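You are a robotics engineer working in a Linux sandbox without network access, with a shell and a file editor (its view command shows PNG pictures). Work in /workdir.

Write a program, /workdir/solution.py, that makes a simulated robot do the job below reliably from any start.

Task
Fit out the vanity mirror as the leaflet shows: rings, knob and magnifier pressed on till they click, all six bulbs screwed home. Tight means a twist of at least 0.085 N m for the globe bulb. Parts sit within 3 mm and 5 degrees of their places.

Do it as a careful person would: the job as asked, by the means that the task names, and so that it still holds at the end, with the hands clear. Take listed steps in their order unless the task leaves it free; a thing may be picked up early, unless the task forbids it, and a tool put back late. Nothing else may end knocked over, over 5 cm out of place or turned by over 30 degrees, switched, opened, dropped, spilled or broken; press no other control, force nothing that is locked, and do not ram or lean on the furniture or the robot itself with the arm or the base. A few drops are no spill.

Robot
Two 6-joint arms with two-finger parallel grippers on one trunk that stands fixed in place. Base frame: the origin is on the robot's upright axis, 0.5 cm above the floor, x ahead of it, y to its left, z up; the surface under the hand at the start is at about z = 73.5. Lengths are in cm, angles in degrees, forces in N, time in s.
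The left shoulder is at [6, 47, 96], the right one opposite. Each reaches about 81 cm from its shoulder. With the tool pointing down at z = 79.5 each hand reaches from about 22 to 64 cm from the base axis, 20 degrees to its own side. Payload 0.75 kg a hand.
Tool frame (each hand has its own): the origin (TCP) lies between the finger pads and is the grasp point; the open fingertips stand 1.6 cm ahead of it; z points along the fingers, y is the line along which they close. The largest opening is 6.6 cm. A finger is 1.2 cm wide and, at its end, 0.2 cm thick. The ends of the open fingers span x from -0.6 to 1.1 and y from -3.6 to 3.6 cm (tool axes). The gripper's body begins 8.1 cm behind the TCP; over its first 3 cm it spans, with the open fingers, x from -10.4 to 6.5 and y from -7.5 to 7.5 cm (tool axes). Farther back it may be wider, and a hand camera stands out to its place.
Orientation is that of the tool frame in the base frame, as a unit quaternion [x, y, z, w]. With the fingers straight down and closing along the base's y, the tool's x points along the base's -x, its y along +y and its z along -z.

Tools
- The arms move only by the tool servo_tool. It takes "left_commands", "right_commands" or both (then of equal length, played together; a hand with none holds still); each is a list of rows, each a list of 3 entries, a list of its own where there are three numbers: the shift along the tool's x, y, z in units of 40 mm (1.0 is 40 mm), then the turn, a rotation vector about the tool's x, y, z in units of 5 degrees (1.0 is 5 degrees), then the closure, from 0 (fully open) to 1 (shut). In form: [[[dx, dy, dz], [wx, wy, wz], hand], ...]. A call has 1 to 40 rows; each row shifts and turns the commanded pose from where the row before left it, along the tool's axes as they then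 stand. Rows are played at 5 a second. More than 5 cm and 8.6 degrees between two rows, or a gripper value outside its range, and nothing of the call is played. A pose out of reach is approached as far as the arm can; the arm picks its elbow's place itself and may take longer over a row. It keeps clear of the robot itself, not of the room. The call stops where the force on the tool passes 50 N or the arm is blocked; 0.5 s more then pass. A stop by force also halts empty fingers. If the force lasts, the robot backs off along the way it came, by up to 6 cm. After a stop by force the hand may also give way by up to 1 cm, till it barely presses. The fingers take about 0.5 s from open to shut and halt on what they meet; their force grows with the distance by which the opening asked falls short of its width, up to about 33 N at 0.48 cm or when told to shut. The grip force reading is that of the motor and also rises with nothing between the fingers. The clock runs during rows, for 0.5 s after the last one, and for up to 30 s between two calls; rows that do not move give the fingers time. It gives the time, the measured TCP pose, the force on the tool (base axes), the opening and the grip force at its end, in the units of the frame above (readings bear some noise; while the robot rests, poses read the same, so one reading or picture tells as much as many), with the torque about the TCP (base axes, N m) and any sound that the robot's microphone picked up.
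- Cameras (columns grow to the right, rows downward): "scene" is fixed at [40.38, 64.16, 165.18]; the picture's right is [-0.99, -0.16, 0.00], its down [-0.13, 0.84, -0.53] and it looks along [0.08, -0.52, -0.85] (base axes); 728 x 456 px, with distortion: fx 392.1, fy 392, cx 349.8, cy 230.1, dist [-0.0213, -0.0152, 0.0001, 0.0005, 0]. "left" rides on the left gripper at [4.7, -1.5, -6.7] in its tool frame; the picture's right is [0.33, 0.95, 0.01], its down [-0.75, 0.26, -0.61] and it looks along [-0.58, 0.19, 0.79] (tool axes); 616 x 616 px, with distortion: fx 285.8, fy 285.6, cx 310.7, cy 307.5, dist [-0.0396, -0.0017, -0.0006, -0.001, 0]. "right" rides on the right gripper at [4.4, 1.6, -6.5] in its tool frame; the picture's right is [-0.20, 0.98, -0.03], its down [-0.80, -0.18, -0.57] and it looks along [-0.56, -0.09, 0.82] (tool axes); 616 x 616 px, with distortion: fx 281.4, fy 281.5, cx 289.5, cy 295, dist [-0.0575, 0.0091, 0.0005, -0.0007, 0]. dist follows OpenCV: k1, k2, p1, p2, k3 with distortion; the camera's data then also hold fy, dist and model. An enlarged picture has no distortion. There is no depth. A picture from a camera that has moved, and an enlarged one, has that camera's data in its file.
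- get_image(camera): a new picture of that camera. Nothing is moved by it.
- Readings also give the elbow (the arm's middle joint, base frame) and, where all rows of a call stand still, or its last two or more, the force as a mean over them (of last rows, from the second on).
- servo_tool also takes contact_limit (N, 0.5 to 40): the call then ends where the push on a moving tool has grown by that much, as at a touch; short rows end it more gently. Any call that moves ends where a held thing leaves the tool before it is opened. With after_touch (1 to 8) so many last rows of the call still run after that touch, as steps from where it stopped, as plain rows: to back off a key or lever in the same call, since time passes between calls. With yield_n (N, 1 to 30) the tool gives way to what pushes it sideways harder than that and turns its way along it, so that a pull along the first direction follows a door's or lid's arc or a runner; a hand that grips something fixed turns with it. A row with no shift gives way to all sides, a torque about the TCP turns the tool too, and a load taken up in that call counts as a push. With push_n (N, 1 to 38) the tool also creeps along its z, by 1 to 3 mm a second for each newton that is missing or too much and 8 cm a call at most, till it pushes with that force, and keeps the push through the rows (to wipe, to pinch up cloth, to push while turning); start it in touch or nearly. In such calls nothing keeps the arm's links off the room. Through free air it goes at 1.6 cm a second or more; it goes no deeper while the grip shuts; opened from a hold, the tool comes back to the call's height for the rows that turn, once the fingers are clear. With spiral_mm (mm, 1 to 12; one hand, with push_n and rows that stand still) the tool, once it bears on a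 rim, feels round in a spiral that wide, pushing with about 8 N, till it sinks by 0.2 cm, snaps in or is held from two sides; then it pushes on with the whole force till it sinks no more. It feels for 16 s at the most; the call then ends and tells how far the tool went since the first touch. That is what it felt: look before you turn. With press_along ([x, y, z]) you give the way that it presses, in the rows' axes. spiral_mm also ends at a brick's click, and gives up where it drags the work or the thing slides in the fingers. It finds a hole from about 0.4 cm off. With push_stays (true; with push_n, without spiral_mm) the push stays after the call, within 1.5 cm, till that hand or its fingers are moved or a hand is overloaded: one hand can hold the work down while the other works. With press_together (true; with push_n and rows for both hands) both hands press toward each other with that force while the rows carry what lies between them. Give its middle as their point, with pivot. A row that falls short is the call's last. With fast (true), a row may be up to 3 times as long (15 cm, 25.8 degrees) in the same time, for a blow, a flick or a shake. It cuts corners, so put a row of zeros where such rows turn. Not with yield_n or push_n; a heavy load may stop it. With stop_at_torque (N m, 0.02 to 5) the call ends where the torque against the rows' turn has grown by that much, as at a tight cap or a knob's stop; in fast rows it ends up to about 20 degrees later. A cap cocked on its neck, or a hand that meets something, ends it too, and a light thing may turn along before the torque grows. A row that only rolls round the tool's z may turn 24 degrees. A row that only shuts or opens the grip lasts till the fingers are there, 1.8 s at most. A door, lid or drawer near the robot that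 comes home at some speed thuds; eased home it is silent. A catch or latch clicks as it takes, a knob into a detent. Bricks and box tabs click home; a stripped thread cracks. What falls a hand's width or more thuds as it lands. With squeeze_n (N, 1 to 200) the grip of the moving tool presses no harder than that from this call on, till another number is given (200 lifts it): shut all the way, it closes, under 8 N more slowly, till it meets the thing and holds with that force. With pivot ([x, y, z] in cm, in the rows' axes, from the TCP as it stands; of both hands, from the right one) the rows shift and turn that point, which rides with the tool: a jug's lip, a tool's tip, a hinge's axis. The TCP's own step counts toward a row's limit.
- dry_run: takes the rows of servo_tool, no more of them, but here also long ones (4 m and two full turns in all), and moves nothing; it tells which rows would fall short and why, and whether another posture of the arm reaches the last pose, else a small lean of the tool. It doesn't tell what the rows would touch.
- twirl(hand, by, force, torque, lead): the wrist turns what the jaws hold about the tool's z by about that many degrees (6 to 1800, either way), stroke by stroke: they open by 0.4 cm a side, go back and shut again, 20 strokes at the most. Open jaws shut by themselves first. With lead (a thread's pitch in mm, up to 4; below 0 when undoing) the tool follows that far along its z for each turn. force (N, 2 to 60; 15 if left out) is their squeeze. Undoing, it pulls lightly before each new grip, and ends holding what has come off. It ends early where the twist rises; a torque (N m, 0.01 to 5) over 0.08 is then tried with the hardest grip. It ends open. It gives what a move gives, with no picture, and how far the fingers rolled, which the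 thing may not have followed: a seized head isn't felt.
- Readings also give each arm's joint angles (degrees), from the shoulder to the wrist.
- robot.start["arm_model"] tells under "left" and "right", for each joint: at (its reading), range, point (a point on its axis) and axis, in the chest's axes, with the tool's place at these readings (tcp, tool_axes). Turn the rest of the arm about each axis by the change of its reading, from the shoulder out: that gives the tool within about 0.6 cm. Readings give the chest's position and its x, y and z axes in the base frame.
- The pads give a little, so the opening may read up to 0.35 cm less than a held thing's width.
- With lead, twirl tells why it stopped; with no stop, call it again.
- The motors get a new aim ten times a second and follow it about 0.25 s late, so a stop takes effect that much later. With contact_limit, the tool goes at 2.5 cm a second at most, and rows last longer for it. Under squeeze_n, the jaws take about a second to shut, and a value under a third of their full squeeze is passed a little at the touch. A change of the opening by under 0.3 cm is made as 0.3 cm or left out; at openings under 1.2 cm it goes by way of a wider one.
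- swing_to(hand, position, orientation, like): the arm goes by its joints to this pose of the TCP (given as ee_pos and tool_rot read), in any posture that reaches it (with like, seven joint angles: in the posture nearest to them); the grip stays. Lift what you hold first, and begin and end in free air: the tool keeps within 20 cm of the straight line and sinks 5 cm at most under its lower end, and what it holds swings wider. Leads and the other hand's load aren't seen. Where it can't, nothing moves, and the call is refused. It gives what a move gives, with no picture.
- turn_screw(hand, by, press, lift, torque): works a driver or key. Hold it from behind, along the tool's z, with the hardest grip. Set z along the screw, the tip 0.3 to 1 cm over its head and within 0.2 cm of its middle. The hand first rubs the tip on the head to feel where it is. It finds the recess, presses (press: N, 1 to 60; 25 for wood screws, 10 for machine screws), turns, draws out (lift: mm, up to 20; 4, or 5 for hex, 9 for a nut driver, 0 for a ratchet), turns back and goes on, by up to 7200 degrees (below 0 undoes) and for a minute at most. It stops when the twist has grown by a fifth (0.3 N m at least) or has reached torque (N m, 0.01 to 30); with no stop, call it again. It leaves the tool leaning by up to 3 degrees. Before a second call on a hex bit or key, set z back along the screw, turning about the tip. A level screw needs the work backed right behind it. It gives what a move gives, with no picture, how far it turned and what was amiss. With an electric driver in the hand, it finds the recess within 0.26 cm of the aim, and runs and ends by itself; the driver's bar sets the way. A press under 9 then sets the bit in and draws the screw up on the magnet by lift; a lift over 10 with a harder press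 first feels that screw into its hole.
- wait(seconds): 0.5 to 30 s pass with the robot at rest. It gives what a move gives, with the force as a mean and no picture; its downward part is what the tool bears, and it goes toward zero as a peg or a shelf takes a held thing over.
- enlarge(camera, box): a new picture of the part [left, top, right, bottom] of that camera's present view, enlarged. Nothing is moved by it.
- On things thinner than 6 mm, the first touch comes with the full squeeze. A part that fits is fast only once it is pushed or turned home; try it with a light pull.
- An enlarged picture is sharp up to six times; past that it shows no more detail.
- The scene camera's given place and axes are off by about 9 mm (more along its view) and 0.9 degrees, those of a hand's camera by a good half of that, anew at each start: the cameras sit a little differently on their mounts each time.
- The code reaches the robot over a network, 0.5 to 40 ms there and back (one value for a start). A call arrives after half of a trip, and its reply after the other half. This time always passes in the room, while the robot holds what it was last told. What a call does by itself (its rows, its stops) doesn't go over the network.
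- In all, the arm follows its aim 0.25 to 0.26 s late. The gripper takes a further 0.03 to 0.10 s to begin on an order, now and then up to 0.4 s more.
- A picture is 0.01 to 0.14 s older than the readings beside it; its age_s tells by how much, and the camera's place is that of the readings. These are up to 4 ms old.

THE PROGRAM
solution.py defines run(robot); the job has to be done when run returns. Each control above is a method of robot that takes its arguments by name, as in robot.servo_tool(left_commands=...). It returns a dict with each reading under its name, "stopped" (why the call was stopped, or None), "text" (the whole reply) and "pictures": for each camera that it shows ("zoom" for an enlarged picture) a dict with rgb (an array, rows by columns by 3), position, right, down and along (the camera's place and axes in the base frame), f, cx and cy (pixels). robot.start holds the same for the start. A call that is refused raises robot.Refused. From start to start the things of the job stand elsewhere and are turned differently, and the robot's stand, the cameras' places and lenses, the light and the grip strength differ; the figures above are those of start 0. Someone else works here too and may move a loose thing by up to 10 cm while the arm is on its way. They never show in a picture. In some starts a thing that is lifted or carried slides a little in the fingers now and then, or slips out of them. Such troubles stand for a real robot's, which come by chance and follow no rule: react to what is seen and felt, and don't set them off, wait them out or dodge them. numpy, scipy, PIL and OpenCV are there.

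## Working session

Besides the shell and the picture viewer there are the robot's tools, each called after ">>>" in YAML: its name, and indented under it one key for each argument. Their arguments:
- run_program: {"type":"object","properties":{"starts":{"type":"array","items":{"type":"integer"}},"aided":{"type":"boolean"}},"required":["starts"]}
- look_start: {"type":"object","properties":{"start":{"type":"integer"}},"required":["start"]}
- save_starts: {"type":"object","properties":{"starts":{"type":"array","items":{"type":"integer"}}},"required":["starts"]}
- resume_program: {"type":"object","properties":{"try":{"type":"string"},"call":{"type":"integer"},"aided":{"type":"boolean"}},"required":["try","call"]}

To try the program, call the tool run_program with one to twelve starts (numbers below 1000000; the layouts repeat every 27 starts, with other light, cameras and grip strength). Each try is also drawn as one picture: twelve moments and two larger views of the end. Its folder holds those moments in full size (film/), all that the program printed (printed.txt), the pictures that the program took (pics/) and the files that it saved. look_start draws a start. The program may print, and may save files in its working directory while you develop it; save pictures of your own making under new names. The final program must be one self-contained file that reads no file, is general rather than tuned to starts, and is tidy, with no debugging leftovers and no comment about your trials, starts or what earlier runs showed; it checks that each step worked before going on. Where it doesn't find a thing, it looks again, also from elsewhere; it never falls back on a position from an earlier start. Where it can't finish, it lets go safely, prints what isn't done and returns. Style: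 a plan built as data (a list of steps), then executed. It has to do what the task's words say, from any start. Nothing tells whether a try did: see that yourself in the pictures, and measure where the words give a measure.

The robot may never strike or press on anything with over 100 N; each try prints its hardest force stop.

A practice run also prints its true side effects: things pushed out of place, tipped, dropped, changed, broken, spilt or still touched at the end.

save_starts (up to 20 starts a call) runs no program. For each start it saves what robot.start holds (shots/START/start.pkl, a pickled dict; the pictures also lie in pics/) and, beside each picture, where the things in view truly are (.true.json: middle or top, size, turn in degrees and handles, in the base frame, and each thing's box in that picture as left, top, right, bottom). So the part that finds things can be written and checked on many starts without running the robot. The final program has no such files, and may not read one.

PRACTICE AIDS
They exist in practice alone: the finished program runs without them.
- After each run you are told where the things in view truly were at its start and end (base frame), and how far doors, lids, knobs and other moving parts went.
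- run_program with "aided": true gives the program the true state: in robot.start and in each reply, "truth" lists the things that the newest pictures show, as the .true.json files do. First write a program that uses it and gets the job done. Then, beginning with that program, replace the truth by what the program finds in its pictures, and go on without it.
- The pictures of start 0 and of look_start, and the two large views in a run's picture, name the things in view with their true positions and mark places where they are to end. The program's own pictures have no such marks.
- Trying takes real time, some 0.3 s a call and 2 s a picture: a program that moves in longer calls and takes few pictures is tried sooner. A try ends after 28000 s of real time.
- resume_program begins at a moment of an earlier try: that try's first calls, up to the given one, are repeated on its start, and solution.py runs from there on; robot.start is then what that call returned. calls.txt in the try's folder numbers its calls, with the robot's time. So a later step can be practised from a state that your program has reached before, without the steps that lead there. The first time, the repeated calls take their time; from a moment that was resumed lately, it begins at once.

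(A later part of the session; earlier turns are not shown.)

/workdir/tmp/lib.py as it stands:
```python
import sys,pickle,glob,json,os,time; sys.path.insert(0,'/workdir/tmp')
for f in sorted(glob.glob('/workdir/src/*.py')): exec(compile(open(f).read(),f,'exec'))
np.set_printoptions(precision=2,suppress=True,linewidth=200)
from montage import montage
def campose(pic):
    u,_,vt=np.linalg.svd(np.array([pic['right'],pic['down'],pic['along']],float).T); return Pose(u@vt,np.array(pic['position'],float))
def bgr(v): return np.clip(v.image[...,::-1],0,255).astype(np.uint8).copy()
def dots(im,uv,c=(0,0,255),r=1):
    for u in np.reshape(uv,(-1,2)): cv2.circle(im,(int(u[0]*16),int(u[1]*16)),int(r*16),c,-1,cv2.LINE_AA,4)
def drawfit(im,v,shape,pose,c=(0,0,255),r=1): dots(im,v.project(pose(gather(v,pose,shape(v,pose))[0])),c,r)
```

```bash
cd /workdir && cat src/i_fitter.py
```

```text
# ---------------------------------------------------------------- fitting the parts

PRESSING_OPENINGS = {KNOB: 1.2, MAGNIFIER: 2.0, RING: 2.8}
LENIENCIES = np.linspace(0.0, 1.0, 10) ** 2
GLOBE_ON_AXIS, SINKING = np.array([0.12, 0.0, 0.1]), THREAD_PITCH / 360.0
RUNNING_SQUEEZE, TIGHTENING_SQUEEZE, TWIST_WANTED = 4.5, 12, 0.17


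def swivelled(view, load, tool):
    """The few poses that match the view best, of all into which a part can turn and slide between the pads."""
    kind, own = load.kind, load.pose
    if kind is BULB:
        globe = best_shift(view, globe_contours, tool @ own, tool.R.T[::2], 1.0)
        globe = fit_pose(view, globe_contours, tool @ own, spread([0.2] * 3, [0.1] * 3), start=globe).pose
        marks = range(-30, 31, 5)
        poses = [globe @ Pose(turn(by), np.zeros(3)) for by in np.transpose(combinations(marks, marks, (0,)))]
    else:
        middle, square = Z * kind.height / 2.0, turn_between(own.R[:, 2], own.R[:, 2] * [1, 0, 1]) @ own.R
        poses = [tool @ anchored(turn(Y * by) @ square, middle, own(middle) * [1, 0, 1]) for by in range(-48, 49, 6)]
        poses = [best_shift(view, kind.raised_contours, pose, tool.R.T[::2], 1.2) for pose in poses]
    counts = np.array([len(gather(view, pose, kind.raised_contours(view, pose))[0]) for pose in poses])
    merits = [contrast(view, kind.raised_contours, pose, np.zeros((1, 3)), 4.0)[0] for pose in poses]
    return [poses[k] for k in np.argsort(merits * ramp(counts, 0.0, 0.7 * counts.max()))[-10:]]


def strokes(angle, span):
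    """Rolls, back and on, that together turn by this angle and stay within the span."""
    count = math.ceil(angle / (span[1] - span[0]))
    stroke = angle / count
    return [(np.clip(-0.5 * stroke, span[0], span[1] - stroke), stroke)] + [(-stroke, stroke)] * (count - 1)


class Fitter(Bench):
    """The moves by which parts are brought to the mirror and made fast."""

    # ------------------------------------------------------------ getting about

    def travel(self, arm, goal):
        """Brings the tool down to a pose, by the shortest of some ways that clears everything."""
        body = [finger_points(arm.opening), GRIPPER_BODY] + (arm.load.outside() if arm.load else [])
        body, terrain, ways = np.concatenate(body), self.terrain(), []
        for level in (8.0, 12.0, 17.0, 23.0):
            start, end = (arm.raised(pose, max(self.table + level - pose.p[2], 0.0)) for pose in (arm.pose, goal))
            first, last = arm.joints(start), arm.joints(end)
            for stops in ([first, last], [first, HOME + WAIST * first[0], HOME + WAIST * last[0], last]):
                path = [q for ends in zip(stops, stops[1:]) for q in arm.arc(*ends)]
                hazard = terrain.hazard(np.array([self.calibration.tool(arm.hand, q)(body) for q in path]))
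                ways.append((hazard + 0.02 * (len(path) + level), start, path))
        _, start, path = min(ways, key=lambda way: way[0])
        if norm(start.p - arm.pose.p) > 0.3:
            arm.glide(start, 2.5)
        arm.move(path + path[-1:])
        arm.jump(arm.command)
        arm.glide(goal, 2.0)

    def go_home(self, arm):
        if not arm.at_home:
            self.travel(arm, self.calibration.tool(arm.hand, HOME))

    def make_way_for(self, arm):
        self.go_home(next(other for other in self.arms if other is not arm))

    def come_over(self, arm, goal):
        """Comes to well above a pose on the mirror, and looks at the mirror from where the camera overlooks it."""
        back = -unit(flat(goal.R[:, 2])) * min(10.0 * math.tan(math.radians(max(lean_of(goal) - 15.0, 0.0))), 7.0)
        lookouts = [arm.raised(goal.shifted(share * back), 5.0) for share in (1.0, 0.5, 0.0)]
        self.make_way_for(arm)
        self.travel(arm, min(lookouts, key=lambda pose: np.isinf(arm.strain(pose)) or pose.p[2] < lookouts[-1].p[2] - 0.5))
        view = self.sight_mirror(arm)
        if norm(flat(arm.pose.p - goal.p)) > 1.0:
            arm.glide(arm.raised(goal, 4.0), 2.5)
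        return view

    def sight_mirror(self, arm, insisting=True):
        """Looks at the mirror from where the arm stands and measures what it carries."""
        view = arm.look()
        found = self.follow_mirror(view, arm.carried())
        if arm.load:
            self.measure_load(arm, view)
        if insisting and not found and self.blindness(arm, arm.pose) < 1.0:
            raise Trouble("the mirror is not where it was")
        return view

    # ------------------------------------------------------------ picking up and laying down

    def locate(self, arm, part):
        """The pose of a loose part, seen from just above it. Where it was missed before and the look over the
        table has found it again, a faint outline will do."""
        view, kind = arm.look(), part.kind
        if self.faces_mirror(view):
            self.follow_mirror(view)
        view.place()
        shape = globe_contours if kind is BULB else kind.contours
        confirmed = self.misses_at(kind, part.pose.p) > 0
        start = best_shift(view, shape, part.pose, [X, Y], 0.5 if confirmed else 2.0)
        start = best_shift(view, shape, start, [X, Y], 0.4)
        fit = fit_pose(view, shape, start, spread(0.4, 0.4, 0.3 if kind is BULB else 0.08, [0.3] * 3), (8, 6, 4, 3, 2))
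        clear = fit.support > 0.45 and contrast(view, shape, fit.pose, np.zeros((1, 3)))[0] > kind.distinctness + 0.05
        mounted = any(norm(flat(other.pose.p - fit.pose.p)) < 1.5 for other in self.mounted() if other.kind is kind)
        if mounted or not clear and not confirmed:
            self.missed.append(copy.copy(part))
            raise Trouble(f"the {kind.name} is no longer where it was")
        if kind is not BULB:
            return upright([*fit.pose.p[:2], max(fit.pose.p[2], self.support_under(fit.pose.p) - 0.2)])
        pose = self.lie_of_bulb([view], fit.pose.p, part.pose)
        return fit_pose(view, bulb_contours, pose, spread([0.1] * 3, [5.0] * 3), (10, 8, 6, 4, 3)).pose

    def pick(self, move, leniency):
        """Lifts the part and tells whether it did; it doesn't if the part lies too differently for this hold."""
        arm, part, kind = move.arm, move.part, move.part.kind
        before, grasp = part.pose, part.pose @ move.hold
        self.make_way_for(arm)
        arm.grip(FULL_OPENING)
        self.travel(arm, hovering(grasp))
        part.pose = self.locate(arm, part)
        grasp = Pose(turn_between(before.R[:, 2], part.pose.R[:, 2]) @ before.R, part.pose.p) @ move.hold
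        change = max(norm(part.pose.p - before.p) / 0.7, angle_between(part.pose.R[:, 2], before.R[:, 2]) / 12.0)
        usable = np.isfinite(efforts(arm, grasp[None], kind.opening, self.terrain(without=part))[0])
        if change > leniency + (1.0 if usable else 0.25):
            return False
        arm.grip(kind.opening)
        arm.settle(grasp)
        arm.grip(0.0, kind.squeeze)
        if not kind.fills(arm.opening):
            self.give_up_on(arm, part)
        self.loose.remove(part)
        held = arm.pose.inverse() @ part.pose
        arm.load = Part(kind, Pose(held.R, held.p * [1.0, 0.0, 1.0]))
        arm.rise(6.0)
        self.measure_load(arm, arm.look())
        return True

    def draw_near(self, step):
        """Nips a part that lies too far off for a grip, and drags it over the table toward the arm. What is
        out of reach time and again may not be such a part at all, and is passed over in later searches."""
        for _ in range(2):
            move = Router(self, step).best_nip()
            if move is None:
                self.missed += [part for part in self.loose if part.kind is step.kind and self.setbacks > 1]
                raise Trouble(f"no {step.kind.name} lies where it can be taken")
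            arm, part = move.arm, move.part
            self.make_way_for(arm)
            arm.grip(FULL_OPENING)
            self.travel(arm, hovering(part.pose @ move.hold))
            part.pose = self.locate(arm, part)
        kind, nip, way = part.kind, part.pose @ move.hold, DRAG * unit(flat(shoulder(arm.hand) - part.pose.p))
        arm.grip(kind.opening)
        arm.settle(nip)
        arm.grip(0.0, 8)
        if arm.opening < kind.radius:
            self.give_up_on(arm, part)
        arm.follow(arm.line(nip.shifted(way), 0.5), free=False)
        part.pose = part.pose.shifted(way)
        self.release(arm, kind)

    def give_up_on(self, arm, part):
        arm.open_to(part.kind.opening)
        self.missed.append(copy.copy(part))
        raise Trouble(f"the fingers missed the {part.kind.name}")

    def measure_load(self, arm, view):
        """Finds how the part sits in the fingers; it may have slid."""
        kind, expected, tool = arm.load.kind, arm.carried().pose, arm.pose
        if not kind.fills(arm.opening):
            arm.load = None
            raise Trouble(f"the {kind.name} has left the fingers")
        view.place()
        axes = np.kron(np.eye(2), tool.R)
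        doubt = axes @ spread(0.15, 0.08, 0.15, [4.0] * 3 if kind is BULB else [0.7, 2.5, 0.7]) @ axes.T
        fit = fit_pose(view, kind.raised_contours, expected, doubt, (8, 5, 3, 2, 2))
        if fit.support < 0.72:
            starts = swivelled(view, arm.load, tool)
            fits = [fit_pose(view, kind.raised_contours, start, 4.0 * doubt, (8, 5, 3, 2, 2)) for start in starts]
            fit = max([fit] + [other for other in fits if other.support > max(fit.support + 0.12, 0.7)
                               and other.matches > fit.matches], key=lambda other: other.support)
        if fit.support > 0.5:
            arm.load.pose = tool.inverse() @ fit.pose

    def lay_down(self, arm, pose):
        kind, goal, height = arm.load.kind, pose @ arm.load.pose.inverse(), pose.p[2] - self.support_under(pose.p)
        self.travel(arm, arm.raised(goal, 4.0))
        view = arm.look()
        if self.faces_mirror(view):
            self.follow_mirror(view, arm.carried())
        self.measure_load(arm, view)
        rotation = turn_between(goal.R @ arm.load.pose.R[:, 2], pose.R[:, 2]) @ goal.R
        place = np.r_[pose.p[:2], self.support_under(pose.p) + height]
        arm.settle(anchored(rotation, arm.load.pose.p, place - 0.1 * Z))
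        self.loose.append(Part(kind, Pose(pose.R, np.r_[arm.carried().pose.p[:2], place[2]])))
        self.release(arm, kind)

    def release(self, arm, kind):
        posture = arm.q
        arm.grip(kind.opening)
        arm.load = None
        arm.centre(posture)
        arm.follow(arm.line(hovering(arm.pose), 1.5), free=False)
        self.calibration.loosen_mirror(0.1, 0.3)

    # ------------------------------------------------------------ putting on

    def put_on(self, arm, step):
        """Slides the carried part onto its peg or socket and lets go. Where it lands on the rim it is felt into
        place, unless it is so far off that it would tip in the fingers; then it is set down anew."""
        kind, step.askew = step.kind, False
        planned, allowance = Router(self, step).seating_rotation(arm), np.zeros(3)

        def over(height):
            rotation = turn_between(planned @ arm.load.pose.R[:, 2], Z) @ planned
            return anchored(rotation, arm.load.pose.p, self.mirror(step.seat) + allowance + Z * height)

        def offset():
            return arm.carried().pose.p - self.mirror(step.seat)

        for near_enough in np.linspace(0.09, 0.22, 9):
            if angle_between(planned @ arm.load.pose.R[:, 2], Z) > 4.0:
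                planned = Router(self, step).seating_rotation(arm)
            self.come_over(arm, over(kind.entering + 2.0))
            arm.glide(over(kind.entering + 2.0))
            self.sight_mirror(arm)
            arm.follow(arm.line(over(kind.entering - 0.5), 1.0), free=False)
            for _ in range(2 * (kind is BULB)):
                if kind.entering - 0.35 < offset()[2] < kind.entering:
                    arm.follow(arm.line(over(kind.entering - 0.5), 1.0), free=False)
            if offset()[2] < kind.entering - 0.28:
                arm.follow(arm.line(over(kind.resting - 0.2), 0.5), free=False)
            begun = offset()[2] < kind.entering + (0.3 if norm(offset()[:2]) < near_enough else -0.28)
            allowance = np.clip(allowance - 0.45 * flat(offset()), -0.2, 0.2)
            if kind is not BULB and begun and offset()[2] > kind.resting + 0.25:
                arm.feel_round()
                self.calibration.loosen_mirror(0.1, 0.3)
            self.calibration.loosen_mirror(0.05, 0.15)
            if offset()[2] < kind.resting + 0.5:
                self.sight_mirror(arm, insisting=False)
            step.placed = self.clicked or offset()[2] < kind.resting + 0.35 and norm(offset()[:2]) < 0.4
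            if step.placed:
                if kind is BULB:
                    self.start_thread(arm, step)
                return self.release(arm, kind)
            arm.back_off(kind.entering + 4.5 - offset()[2])
            self.sight_mirror(arm, insisting=False)
        raise Trouble(f"the {kind.name} does not go on")

    def start_thread(self, arm, step):
        """Turns the carried bulb a little about its axis, as far as there is room, so that it can't lift out."""
        globe = np.r_[arm.carried().pose.p[:2], self.mirror.p[2] + BULB.resting - 0.3]
        tools = anchored(spin(-Z, np.arange(0.0, 29.0, 4.0)) @ arm.pose.R, arm.load.pose.p, globe)
        costs = efforts(arm, tools, BULB.opening, self.terrain_before(step))
        count = np.argmin(np.r_[costs[1:] < costs[0] + 4.5, False])
        if count:
            arm.follow(arm.line(tools[count], 0.5), free=False)

    def bring(self, step):
        """Brings a part to the step's seat, laying it down between if one hold doesn't get it there."""
        for leniency in LENIENCIES:
            move = Router(self, step).best_move()
            if move is None:
                self.draw_near(step)
            elif self.pick(move, leniency):
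                if move.relay is None:
                    return self.put_on(move.arm, step)
                self.lay_down(move.arm, move.relay)
        raise Trouble(f"no {step.kind.name} could be brought to its place")

    def bring_out_bulbs(self):
        """Lays those bulbs on the open table which the parts on the mirror would wall in."""
        step = next(step for step in self.plan if step.kind is BULB)
        for leniency in LENIENCIES:
            move = Router(self, step).way_out()
            if move is None:
                return
            if self.pick(move, leniency):
                self.lay_down(move.arm, move.relay)

    # ------------------------------------------------------------ making fast

    def press(self, step):
        """Presses a part down with the fingertips, harder and harder, till it clicks."""
        opening, rise = PRESSING_OPENINGS[step.kind], Z * (step.kind.resting + step.kind.height)
        towards, leans = combinations(YAWS, LEANS)
        tips = TIP_CORNERS[1] - 0.52 * X * (leans[:, None] == 0.0)
        tools, terrain = anchored(leaning(rise, towards, leans).R, tips, self.mirror(step.seat) + rise), self.terrain()
        costs = np.array([efforts(arm, tools.shifted(0.8 * Z), opening, terrain) + arm.at_home
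                          + self.blindness(arm, tools.shifted(3.0 * Z)) for arm in self.arms])
        if not np.isfinite(costs).any():
            raise Trouble(f"the {step.kind.name} is out of reach")
        which, k = np.unravel_index(costs.argmin(), costs.shape)
        arm = self.arms[which]

        def over(height):
            return anchored(tools.R[k], tips[k], self.mirror(step.seat) + rise + Z * height)

        view = self.come_over(arm, over(2.0))
        seated = self.mirror @ upright(step.seat + Z * step.kind.resting)
        fit = fit_pose(view, step.kind.raised_contours, seated, spread([0.1] * 3, [1.0] * 3), (4, 3, 2, 2))
        step.askew = fit.support < 0.48
        if step.askew:
            raise Trouble(f"the {step.kind.name} sits askew")
        arm.grip(opening)
        for near_enough in (0.3, 0.3, 0.4, np.inf):
            path = arm.line(over(-0.15), 1.0)
            arm.follow(path + path[-1:] * 2, free=False)
            if norm(flat(arm.pose(tips[k]) - seated.p)) < near_enough:
                break
            arm.back_off(4.0)
        touching, unloaded = arm.command, arm.force
        for force in range(6, 48, 4):
            if self.clicked or arm.stopped or arm.force[2] > 42.0:
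                break
            lacking = np.clip(force * Z - (arm.force - unloaded), -6.0, 6.0)
            arm.send([arm.command + arm.bear_down(arm.pose(tips[k]), -lacking)] * 4)
        arm.send([0.5 * (touching + arm.command), touching])
        arm.back_off(3.0)
        self.calibration.loosen_mirror(0.15, 0.5)
        if not self.clicked:
            raise Trouble(f"the {step.kind.name} did not click")

    def screwing_pose(self, step):
        """The arm and tool rotation for turning a bulb, how far the tool can roll to each side, and how widely
        the fingers can open meanwhile."""
        terrain, rolls, choices = self.terrain_before(step), np.arange(-168.0, 169.0, 6.0), []
        globe, middle = self.mirror(step.seat) + Z * SCREWED_HOME, len(rolls) // 2
        for arm in self.arms:
            towards, leans = combinations(outward(arm.hand, globe) + np.arange(-45, 46, 15), (0, 8, *range(15, 51, 5)))
            tools = anchored(leaning(globe, towards[:, None], leans[:, None], rolls).R, GLOBE_ON_AXIS, globe)
            costs = efforts(arm, tools, BULB.opening, terrain)
            costs[(np.abs(tools.R[..., 2, 1]) > 0.27) | (costs > costs[:, middle, None] + 3.5)] = np.inf
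            for k in np.flatnonzero(np.isfinite(costs[:, middle])):
                back, on = (np.argmax(np.isinf(np.r_[side, np.inf])) for side in (costs[k, middle::-1], costs[k, middle:]))
                span, stroke = (rolls[middle - back + 1], rolls[middle + on - 1]), tools[k, middle - back + 1:middle + on]
                if span[1] - span[0] >= 30.0:
                    slowness = 150.0 / ((span[1] - span[0]) * math.cos(math.radians(leans[k])))
                    opening = max([BULB.opening] + [wide for wide in (5.7, 6.2) if terrain.cramp(stroke, wide).max() <= 2.0])
                    choices.append((costs[k, middle] + slowness + arm.at_home, arm, tools.R[k, middle], span, opening))
        if not choices:
            raise Trouble("the bulb is out of reach")
        return min(choices, key=lambda choice: choice[0])[1:]

    def bulb_height(self, arm, step, expected):
        view = self.sight_mirror(arm)
        globe = upright(self.mirror(step.seat) + Z * expected)
        start = best_shift(view, globe_contours, globe, [Z, np.zeros(3)], 0.8, 1.5)
        fit = fit_pose(view, globe_contours, start, spread(0.04, 0.04, 0.3, [0.1] * 3), (5, 3, 2, 2))
        if fit.support < 0.4:
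            raise Trouble("the bulb is not in its socket")
        return fit.pose.p[2] - self.mirror.p[2]

    def screw(self, step):
        """Runs a bulb down with a light grip, looking between rounds how far it has sunk, and ends when it
        sinks no more and has taken the wanted twist."""
        arm, rotation, (low, high), opening = self.screwing_pose(step)
        upright_share, squeeze = -rotation[2, 2], RUNNING_SQUEEZE
        spare = 120.0 + 220.0 * norm(flat(rotation[:, 2]))

        def at(height):
            return anchored(rotation, GLOBE_ON_AXIS, self.mirror(step.seat) + Z * height)

        self.come_over(arm, at(BULB.resting + 2.0))
        arm.grip(FULL_OPENING)
        arm.glide(hovering(at(BULB.resting)))
        height = self.bulb_height(arm, step, BULB.resting)
        for _ in range(9):
            left = max(height - SCREWED_HOME, 0.0) / SINKING
            ending = left < 140.0
            angle = left + spare if ending else min(left - 50.0, 660.0)
            span = (max(low, -30.0), min(high - 6.0, 24.0)) if ending else (low, high)
            way_in = arm.line(at(height - 0.5 * min(angle, left) * SINKING), 1.0)
            arm.grip(opening)
            arm.follow(way_in)
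            rolled = upright_share * self.turn_bulb(arm, way_in[-1], strokes(angle / upright_share, span), opening, squeeze)
            twist = upright_share * self.tighten(arm, TWIST_WANTED / upright_share) if ending else 0.0
            sinking = min(rolled, left) * SINKING
            self.wind_back(arm, way_in[-1], SIDE[arm.hand] * (arm.joints(at(height)) - arm.q)[5], opening)
            arm.follow(arm.line(hovering(at(BULB.resting)), 1.5), free=False)
            arm.jump(arm.command)
            arm.grip(FULL_OPENING)
            self.calibration.loosen_mirror(0.15, 0.6)
            before, height = height, self.bulb_height(arm, step, height - sinking)
            held_back = (angle if ending else rolled) * SINKING - (before - height)
            if held_back > 0.045 and height < SCREWED_HOME + 0.15 and twist >= 0.75 * TWIST_WANTED:
                return
            squeeze += 2.5 * (not ending and held_back > 0.6 * sinking)
        raise Trouble("the bulb does not get tight")

    @staticmethod
    def wind_back(arm, posture, angle, opening):
        """Opens the fingers and rolls them round the globe without touching it."""
        arm.grip(opening, RUNNING_SQUEEZE)
        arm.centre(posture)
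        arm.roll(angle, opening, RUNNING_SQUEEZE)
        arm.centre(posture)

    def turn_bulb(self, arm, posture, rolls, opening, squeeze):
        """Plays the strokes, and tells how far the shut fingers rolled before the bulb stayed behind."""
        rolled = 0.0
        for back, on in rolls:
            self.wind_back(arm, posture, back, opening)
            if not arm.roll(on, 0.0, squeeze):
                break
            if arm.opening < 1.5 * GLOBE_RADIUS:
                raise Trouble("the fingers missed the bulb")
            rolled += on
        return rolled

    @staticmethod
    def tighten(arm, wanted):
        """Rolls on a little at a time with a firm grip, and tells the greatest torque that it met."""
        torque = 0.0
        for _ in range(5):
            arm.roll(2.0, 0.0, TIGHTENING_SQUEEZE)
            torque = max(torque, -arm.torque @ arm.pose.R[:, 2])
            if torque >= wanted:
                break
        return torque

    # ------------------------------------------------------------ the plan

    def recover(self):
        """Lays down what is still carried, takes the hands clear and looks over the table again."""
        self.setbacks += 1
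        for arm in self.arms:
            arm.shunned += [] if arm.at_home else [arm.q]
        self.let_go()
        self.survey()

    def let_go(self):
        """Lays down what the hands hold, unless it is stuck where it is, and takes them home."""
        for arm in sorted(self.arms, key=lambda arm: arm.at_home):
            if arm.load and arm.load.kind.fills(arm.opening) and arm.stops_in_a_row < 3:
                self.lay_down(arm, Router(self, Step(arm.load.kind, np.zeros(3))).resting_place(arm))
            arm.load = None
            arm.open_to(max(arm.opening + 1.6, 3.4))
            self.go_home(arm)
            arm.grip(FULL_OPENING)

    def make_plan(self):
        """The leaflet's steps in their order; of the sockets, those farthest from the bulbs' arm come first."""
        bulbs = [part.pose.p for part in self.loose if part.kind is BULB]
        hand = min(SIDE, key=lambda side: sum(radius(side, place) for place in bulbs))
        sockets = sorted(SOCKETS, key=lambda socket: -radius(hand, self.mirror(socket)))
        return ([Step(KNOB, THIN_PEG), Step(MAGNIFIER, THICK_PEG)]
                + [Step(RING, socket) for socket in sockets] + [Step(BULB, socket) for socket in sockets])

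    def begin_afresh(self):
        self.setbacks = 0
        for arm in self.arms:
            arm.shunned, arm.clicked = [], False

    def carry_out(self, step):
        if any(arm.load for arm in self.arms):
            raise Trouble("a hand is still full")
        if not step.placed:
            self.bring(step)
        if step.kind is BULB:
            self.screw(step)
        elif not self.clicked:
            self.press(step)
        step.done = True
```

```bash
cd /workdir && cat src/h_routes.py src/j_run.py; sed -n 160,192p src/f_search.py
```

```text
# ---------------------------------------------------------------- choosing holds and routes

LEANS, LONG_LEANS, YAWS = (0, 10, 20, 30, 38, 45, 52), (0, 12, *range(24, 61, 4)), np.arange(0.0, 360.0, 15.0)
TIP_CORNERS = np.array([[-0.095, 0.0, TIP_AHEAD], [0.945, 0.0, TIP_AHEAD]])
ON_THE_GLASS = np.transpose(combinations((-3.5, 0.0, 3.5), (-1.5, 3.0, 7.5), (0.0,)))
RELAY_PRICE, DETOUR_PRICE, FARTHEST_REACH, DRAG = 6.0, 40.0, 76.0, 4.0
# How much nearer to the fingertips a part is taken, how much room is kept over other things, and the price.
BOLDNESS = [(0.0, 0.2, 0.0), (0.5, 0.2, 2.5), (0.9, 0.2, 4.5), (1.4, 0.2, 7.0), (1.9, 0.2, 9.5),
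            (1.9, -0.1, 13.0), (1.9, -0.4, 15.0)]


@dataclass
class Move:
    """An arm takes a part by `hold`, its tool pose in the part's frame, to a seat or to the pose `relay`."""
    cost: float
    arm: Arm
    part: Part
    hold: Pose
    relay: Pose = None


def cheapest(moves, limit=np.inf):
    return min((move for move in moves if move.cost < limit), key=lambda move: move.cost, default=None)


def anchored(rotations, own_point, position):
    """The tool poses with these rotations that have a point of their own at this position."""
    return Pose(rotations, position - (rotations @ own_point[..., None])[..., 0])


def hovering(tools):
    return tools.shifted(1.5 * Z - 3.5 * tools.R[..., 2])


def lean_of(tools):
    return np.degrees(np.arccos(np.clip(-tools.R[..., 2, 2], -1.0, 1.0)))


def clear_of_base(holds, margin):
    """Whether the pads' edges keep so far from a bulb's neck and thread when they shut on its globe by each hold."""
    points = np.r_[NECK[::4], THREAD[::4], circle(1.0, -2.1, 12), circle(0.67, -3.3, 12)]
    x, y, z = np.moveaxis((points - holds.p[:, None]) @ holds.R, -1, 0)
    back = TIP_AHEAD - z
    beside = np.max([-back, -0.1 - 0.34 * back - x, x - 0.95 - 0.19 * back], axis=0)
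    return np.all((np.abs(y) < 2.1 - 0.5 * margin) | (beside > margin), axis=1)


def holds_on(kind, pose, towards=YAWS, stretch=0.0, room=0.0):
    """The tool poses that grip a part which lies like this, in the part's frame. With `stretch` they take it
    that much nearer to the fingertips and lean more."""
    leans = LONG_LEANS if stretch else LEANS
    if kind is BULB:
        rotations = leaning(pose.p, *combinations(towards, leans, range(0, 360, 10 if stretch else 20))).R
        holds = pose.inverse() @ anchored(rotations, np.array([0.35, 0.0, 0.3 + stretch]), pose.p)
        return holds[clear_of_base(holds, 0.1 + stretch * max(0.12 + 0.3 * room, 0.0))]
    towards, leans = combinations(towards, (-30, -15) + leans)
    holds = anchored(leaning(pose.p, towards, leans).R, [0.42, 0.0, 1.2] + 0.004 * leans[:, None] * X, np.zeros(3))
    return holds.shifted(Z * (min(0.2 + 0.3 * stretch, 0.5) * kind.height - holds(TIP_CORNERS)[..., 2:].min(1)))


def efforts(arm, tools, opening, terrain):
    """How awkward it is to come down to each of these tool poses; infinite where it can't be done."""
    leans = lean_of(tools)
    costs = np.where(leans < 66.0, arm.strain(tools) + (leans / 35.0) ** 2 + 6.0 * ramp(leans, 45.0, 66.0) ** 2, np.inf)
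    for more in (lambda poses: 0.3 * arm.strain(poses.shifted(6.0 * Z)), lambda poses: terrain.cramp(poses, opening),
                 lambda poses: 0.5 * terrain.cramp(hovering(poses), FULL_OPENING),
                 lambda poses: 0.05 * arm.strain(hovering(poses))):
        usable = np.isfinite(costs)
        costs[usable] += more(tools[usable])
    return costs


def some_usable(holds, costs, count):
    """The cheapest of the holds, and others spread evenly over all that are usable."""
    order = np.argsort(costs)[:np.isfinite(costs).sum()]
    chosen = order[np.unique((np.linspace(0.0, 0.999, count) ** 2 * len(order)).astype(int))] if len(order) else order
    return holds[chosen], costs[chosen]


class Router:
    """Finds the easiest way to bring a part to a step's seat: straight, or by laying it down once between."""

    def __init__(self, bench, step):
        self.bench, self.kind, self.terrain = bench, step.kind, bench.terrain()
        self.seats = upright(bench.mirror(step.seat) + Z * step.kind.resting, YAWS)

    def seating(self, arm, holds, slack=0.0):
        """The effort of seating the part by each hold, for each yaw. A bulb has to lie well between the pads with
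        its base facing the camera, and there should be room to turn it on."""
        base, deep = -holds.R[:, 2], np.linalg.norm(holds.p, axis=1) < 1.4 + 4.0 * slack
        fitting = deep & (base[:, 0] > 0.55 - slack) & (np.abs(base[:, 1]) < 0.35 + slack) | (self.kind is not BULB)
        costs, tools = np.full((len(base), len(YAWS)), np.inf), self.seats @ holds[fitting][:, None]
        blindness = self.bench.blindness(arm, tools.shifted(3.0 * Z))
        costs[fitting] = efforts(arm, tools, self.kind.opening, self.terrain) + blindness
        return np.clip(np.roll(costs, 1, axis=1) - 1.5, costs, costs + 2.5) if self.kind is BULB else costs

    def seating_rotation(self, arm):
        """The tool's rotation in which the arm seats most easily what it carries."""
        hold = arm.load.pose.inverse()
        costs = self.seating(arm, hold[None], slack=0.15)[0]
        if not np.isfinite(costs).any():
            raise Trouble(f"the {self.kind.name} sits badly in the fingers")
        return (self.seats[costs.argmin()] @ hold).R

    def lying_at(self, place):
        position, yaws = place + Z * self.kind.lying, YAWS[::2]
        return bulb_at(position, yaws, LYING_TILT) if self.kind is BULB else upright(position, yaws)

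    def free_places(self):
        bench = self.bench
        bare = (self.terrain.layers[::2, ::2, 0] < bench.table + 0.1) & (bench.on_table > 0)
        free = cv2.erode(np.uint8(bare), disc(6.5 / CELL))[::6, ::6] > 0
        places = [place for place in chart_points(bench.table)[::6, ::6][free]
                  if 25.0 < min(radius(hand, place) for hand in SIDE) < 58.0]
        return places[::len(places) // 24 + 1] + [place for place in bench.mirror(ON_THE_GLASS)
                                                  if all(norm(flat(part.pose.p - place)) > 9.0 for part in bench.loose)]

    def picks_of(self, part, plan=None):
        """For each arm that can take the part, usable holds and their efforts. Where there are few, bolder
        ones are added."""
        picks = []
        for arm in self.bench.arms:
            outwards = outward(arm.hand, part.pose.p) + np.arange(-60.0, 61.0, 4.0)
            for stretch, headroom, price in BOLDNESS * (radius(arm.hand, part.pose.p) < FARTHEST_REACH):
                holds = holds_on(self.kind, part.pose, outwards if stretch else YAWS, stretch, headroom)
                costs = price + efforts(arm, part.pose @ holds, self.kind.opening, self.bench.terrain(part, plan, headroom))
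                usable = np.isfinite(costs)
                picks += [(arm, part, holds[usable], costs[usable])] * bool(usable.any())
                if usable.sum() > (20 if self.kind is BULB else 0):
                    break
        return picks

    def final_effort(self, part):
        """How awkward it would be to take the part from beside the finished mirror."""
        finished = [replace(step, placed=True, done=True) for step in self.bench.plan]
        return min((costs.min() for *_, costs in self.picks_of(part, finished)), default=np.inf)

    def best_move(self):
        """Parts that lie at the seat, or that the finished mirror would wall in, are taken first. None if no
        part can be gripped."""
        parts = [part for part in self.bench.loose if part.kind is self.kind]
        walled_in = [part for part in parts if self.final_effort(part) > 9.0]
        at_seat = [part for part in parts if norm(flat(part.pose.p - self.seats.p[0])) < 2.0 * self.kind.radius + 1.0]
        return (cheapest(self.moves(at_seat), DETOUR_PRICE + RELAY_PRICE)
                or cheapest(self.moves(walled_in), DETOUR_PRICE + RELAY_PRICE) or cheapest(self.moves(parts)))

    def way_out(self):
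        """A move to the open table for a part that could hardly be taken later, if there is one."""
        parts = [part for part in self.bench.loose if part.kind is self.kind and self.final_effort(part) > 20.0]
        return cheapest(move for move in self.moves(parts) if move.relay and move.relay.p[2] < self.bench.mirror.p[2])

    def best_nip(self):
        """How an arm can best nip the near side of a flat part on the table, to drag it nearer; None if it can't."""
        bench, kind, moves = self.bench, self.kind, []
        parts = [part for part in bench.loose if part.kind is kind and part.pose.p[2] < bench.table + 1.0]
        shorts, turns, leans = combinations(np.arange(-0.3, 0.7 * kind.radius, 0.05), range(-15, 16, 3), range(40, 59))
        nips = anchored(leaning(Z, turns, leans).R, TIP_CORNERS[0], (kind.height - 0.2) * Z - shorts[:, None] * X)
        for arm, part in itertools.product(bench.arms, parts):
            facing, terrain = upright(part.pose.p, outward(arm.hand, part.pose.p)), bench.terrain(without=part)
            costs = 30.0 * shorts + sum(arm.strain(tools) + terrain.cramp(tools, kind.opening)
                                        for tools in (facing @ nips, facing @ nips.shifted(-DRAG * X)))
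            moves.append(Move(costs.min(), arm, part, part.pose.inverse() @ facing @ nips[costs.argmin()]))
        return cheapest(moves)

    def moves(self, parts):
        picks, moves = [pick for part in parts for pick in self.picks_of(part)], []
        for arm, part, holds, costs in picks:
            costs = costs + self.seating(arm, holds).min(1)
            moves.append(Move(costs.min(), arm, part, holds[costs.argmin()]))
        if picks and min(move.cost for move in moves) > RELAY_PRICE + 3.0:
            onward = self.onward()
            for arm, part, holds, costs in sorted(picks, key=lambda pick: pick[3].min())[:4]:
                moves += self.relays(arm, part, *some_usable(holds, costs, 100), onward)
        return moves

    def onward(self):
        """For each free place, the ways in which the part can lie there and the effort from there to its seat."""
        holds, onward = holds_on(self.kind, self.lying_at(np.zeros(3))[0]), []
        usable = [(arm, *some_usable(holds, self.seating(arm, holds).min(1), 120)) for arm in self.bench.arms]
        if not any(len(seating) for _, _, seating in usable):
            raise Trouble(f"the {self.kind.name}'s place is out of reach")
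        for place in self.free_places():
            poses = self.lying_at(place)
            costs = np.full(len(poses.p), DETOUR_PRICE + 0.3 * norm(place - self.seats.p[0]))
            for arm, own, seating in usable:
                picking = efforts(arm, poses[:, None] @ own, self.kind.opening, self.terrain)
                costs = np.minimum(costs, np.min(picking + seating, axis=1, initial=np.inf))
            onward.append((poses, costs))
        return onward

    def relays(self, arm, part, holds, picking, onward):
        moves = []
        for poses, rest in onward:
            costs = picking + efforts(arm, poses[:, None] @ holds, self.kind.opening, self.terrain) + rest[:, None]
            lie, hold = np.unravel_index(costs.argmin(), costs.shape)
            moves.append(Move(costs.min() + RELAY_PRICE, arm, part, holds[hold], poses[lie]))
        return moves

    def resting_place(self, arm):
        """The pose in which the arm can lay down most easily what it carries; where that has slid far in the
        fingers, a little higher or tilted."""
        hold, spins = arm.load.pose.inverse(), upright(np.zeros(3), YAWS[::2])
        lies = [self.lying_at(place)[:, None] @ spins for place in self.free_places()]
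        for lift, tilt in ((0.0, 0.0), (0.5, 0.0), (0.5, 20.0), (0.5, -20.0), (1.2, 0.0), (1.2, 40.0), (1.2, -40.0)):
            poses = [lie.shifted(Z * lift) @ Pose(turn(hold.R[:, 1] * tilt), np.zeros(3)) for lie in lies]
            costs = np.array([efforts(arm, pose @ hold, self.kind.opening, self.terrain) for pose in poses])
            if np.isfinite(costs).any():
                place, *lie = np.unravel_index(costs.argmin(), costs.shape)
                return poses[place][tuple(lie)]
        raise Trouble(f"there is no room to lay the {self.kind.name} down")


def attempt(action, robot):
    """Runs an action and tells whether it worked. A picture that can't be made sense of is a setback, too."""
    try:
        action()
        return True
    except (Trouble, robot.Refused, ValueError, IndexError, cv2.error) as trouble:
        print(f"Setback: {trouble}")
        return False


def persist(action, fitter, robot, times):
    """Tries an action up to so many times, looking over the table after each setback."""
    fitter.begin_afresh()
    for _ in range(times):
        if attempt(action, robot):
            return
        attempt(fitter.recover, robot)


def run(robot):
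    fitter = Fitter(robot)
    if not any(attempt(fitter.get_to_know, robot) for _ in range(2)):
        print("Not done: nothing was fitted.")
        return
    fitter.plan = fitter.make_plan()
    persist(fitter.bring_out_bulbs, fitter, robot, 3)
    for step in fitter.plan:
        if all(other.done for other in fitter.plan[:fitter.plan.index(step)] if other.seat is step.seat):
            persist(lambda: fitter.carry_out(step), fitter, robot, 7)
    for _ in range(3):
        if attempt(fitter.let_go, robot):
            break
    undone = [step.kind.name for step in fitter.plan if not step.done]
    print(f"Not done: {', '.join(undone)}." if undone else "The mirror is fitted out.")
    mirror as it meets its peg or socket and when it has slid on."""
    name: str
    radius: float
    height: float
    body: np.ndarray
    contours: object
    probes: object
    likenesses: tuple
    distinctness: float
    lying: float
    entering: float
    resting: float
    squeeze: float

    @property
    def opening(self):
        return min(2.0 * self.radius + 1.2, FULL_OPENING)

    @property
    def raised_contours(self):
        return raised_ring_contours if self is RING else self.contours

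    def fills(self, opening):
        return -0.65 - 0.3 * (self is BULB) < opening - 2.0 * self.radius < 0.2


MAGNIFIER = Kind("magnifier", 2.7, 1.5, MAGNIFIER_BODY, magnifier_contours, wall_probes, (black, glassy), 0.11,
                 0.0, 1.0, 0.1, 200)
KNOB = Kind("knob", 1.3, 1.8, KNOB_BODY, knob_contours, disc_probes, (dusky, dusky), 0.33, 0.0, 1.0, 0.1, 200)
RING = Kind("ring", 1.9, 1.3, RING_BODY, ring_contours, ring_probes, (gleaming, shaded), 0.33, 0.0, 1.6, 0.1, 200)
BULB = Kind("bulb", GLOBE_RADIUS, 2.0, GLOBE, bulb_contours, globe_probes, (whitish, whitish), 0.33, 2.0, 6.1, 5.45, 14)
PARTS = ((MAGNIFIER, 1), (KNOB, 1), (RING, len(SOCKETS)), (BULB, len(SOCKETS)))
LYING_TILT, SCREWED_HOME, THREAD_PITCH = 78.0, 4.58, 0.282
```

```bash
cd /workdir && cat tmp/w1.py | head -40; cat tmp/ok.py; cat exp/dev.py | head -80; ls runs/063_start462
```

```text
NOSHOW=1
exec(open('/workdir/tmp/an.py').read())
G=Log(sys.argv[1]); at=np.array([float(sys.argv[2]),float(sys.argv[3])])
for i,e in G.notes('>carry_out'):
    B=rebuild(e['state']); st=[s for s in B.plan if s.kind is BULB and not s.done][0]
    ps=[p for p in B.loose if p.kind is BULB and norm(p.pose.p[:2]-at)<3]
    if not ps: continue
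    p=ps[0]; R=Router(B,st); fin=[replace(s,placed=True,done=True) for s in B.plan]
    f=lambda ks:[(a.hand,len(c),round(c.min(),1)) for a,_,h,c in ks]
    print(e['n'],e['args'][1][1],p.pose.p,p.pose.R[:,2],B.mirror.p,'now',f(R.picks_of(p)),'fin',f(R.picks_of(p,fin)),[round(radius(h,p.pose.p),1) for h in SIDE], min([m.cost for m in R.moves([p])] or [0]) if e['args'][1][1]!='ring' else '',B.leaflet.p)
    if e['n']>1010: break
# ok.py RUNPREFIX: last logged truth of every seat, in the mirror's frame
NOSHOW=1
exec(open('/workdir/tmp/lib.py').read())
import gc
for d in sorted(glob.glob(f'/workdir/runs/{sys.argv[1]}*')):
    if not os.path.exists(d+'/log.pkl'): continue
    L=pickle.load(open(d+'/log.pkl','rb')); seen={}
    seats=[('knob',THIN_PEG),('magnif',THICK_PEG)]+[('ring',s) for s in SOCKETS]+[('globe',s) for s in SOCKETS]
    for e in L:
        T=e.get('r',{}).get('truth') or []; m=[t for t in T if t['name']=='vanity mirror']
        if not m: continue
        M=upright(np.array(m[0]['centre']),m[0]['yaw']).inverse()
        for k,(n,s) in enumerate(seats):
            for t in T:
                p=M(t['centre'])
                if n in t['name'] and norm(flat(p-s))<1.5: seen[k]=(norm(flat(p-s)),p[2],t.get('tilt',0))
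    print(d.split('/')[-1],len(seen),'off %.2f'%max(v[0] for v in seen.values()),'tilt',max(v[2] for v in seen.values()),'z',' '.join('%.1f'%seen[k][1] for k in sorted(seen)),flush=True)
    del L; gc.collect()


import pickle, time, traceback, sys
np.set_printoptions(precision=2,suppress=True,linewidth=200)
LOG=[]; SPY=[None]
class Spy:
    def __init__(s,robot): s.robot=robot; s.start=robot.start; s.Refused=robot.Refused; s.n=0; s.t=0; s.truth=robot.start.get('truth'); LOG.append(dict(call='start',r=robot.start)); SPY[0]=s
    def __getattr__(s,name):
        def f(**kw):
            r=getattr(s.robot,name)(**kw); s.n+=1; s.last=r; s.t=r.get('t',s.t)
            if r.get('truth'): s.truth=r['truth']
            q=dict(r)
            if name in('get_image','enlarge'): q['pictures']={k:{**v,'rgb':cv2.imencode('.webp',np.asarray(v['rgb'],np.uint8),[cv2.IMWRITE_WEBP_QUALITY,92])[1]} for k,v in q['pictures'].items()}
            else: q.pop('truth',None); q.pop('text',None)
            LOG.append(dict(call=name,n=s.n,kw=kw,r=q)); return r
        return f
def note(tag,**kw): LOG.append(dict(call='note',tag=tag,n=SPY[0].n,t=SPY[0].t,**kw))
def plain(x):
    if isinstance(x,Pose): return ('Pose',x.R.copy(),x.p.copy())
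    if isinstance(x,Fit): return ('Fit',plain(x.pose),x.support,x.matches)
    if isinstance(x,Part): return ('Part',x.kind.name,plain(x.pose))
    if isinstance(x,Step): return ('Step',x.kind.name,x.seat.copy(),x.placed,x.done)
    if isinstance(x,Move): return ('Move',x.cost,x.arm.hand,plain(x.part),plain(x.hold),plain(x.relay))
    if isinstance(x,Arm): return ('Arm',x.hand,x.q.copy(),x.command.copy(),plain(x.load),plain(x.mount),x.opening,x.force.copy(),x.leads.copy(),x.palette and (x.palette.table,x.palette.white),plain(x.given_mount),x.way.copy(),x.closure)
    if isinstance(x,(list,tuple)): return [plain(y) for y in x] if len(x)<20 else None
    if isinstance(x,np.ndarray): return x.copy() if x.size<50 else None
    return x if isinstance(x,(int,float,str,bool,np.floating,np.bool_)) else None
FIT=[None]
def state():
    f=FIT[0]; return dict(cal=f.calibration.state.copy(),cov=f.calibration.covariance.astype(np.float32),arms=plain(f.arms),loose=plain(f.loose),plan=plain(f.plan),on_table=f.on_table is not None and np.packbits(f.on_table),rack=plain(f.rack),leaflet=plain(f.leaflet))
def trace(owner,name,full=False):
    old=owner[name] if isinstance(owner,dict) else getattr(owner,name); static=not isinstance(owner,dict) and isinstance(owner.__dict__.get(name),staticmethod)
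    def new(*a,**k):
        if isinstance(a[0],Bench): FIT[0]=a[0]
        note('>'+name,args=plain(a),state=state() if full else None)
        try: r=old(*a,**k)
        except Exception as e: note('!'+name,error=str(e)); raise
        note('<'+name,args=plain(a),result=plain(r),state=state() if full else None); return r
    if isinstance(owner,dict): owner[name]=new
    else: setattr(owner,name,staticmethod(new) if static else new)
for name in('pick','draw_near','locate','measure_load','lay_down','put_on','press','screw','bulb_height','carry_out','recover','sight_mirror'): trace(Fitter,name,True)
for name in('travel','tighten','screwing_pose','release'): trace(Fitter,name)
for name in('follow_mirror','take_stock'): trace(Bench,name,True)
for name in('line','follow','feel_round'): trace(Arm,name)
trace(Router,'best_move'); trace(Router,'way_out'); trace(globals(),'fit_pose')
final_run=run
def run(robot):
    t0=time.process_time()
    try: (main if 'main' in globals() else final_run)(Spy(robot))
    except Exception: traceback.print_exc(file=sys.stdout)
    print('calls',SPY[0].n,'pics',sum(e['call'] in('get_image','enlarge') for e in LOG),'t',round(SPY[0].t),'cpu',round(time.process_time()-t0))
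    pickle.dump(LOG,open('log.pkl','wb'))
calls.txt
film
film.png
log.pkl
pics
printed.txt
solution.py
```

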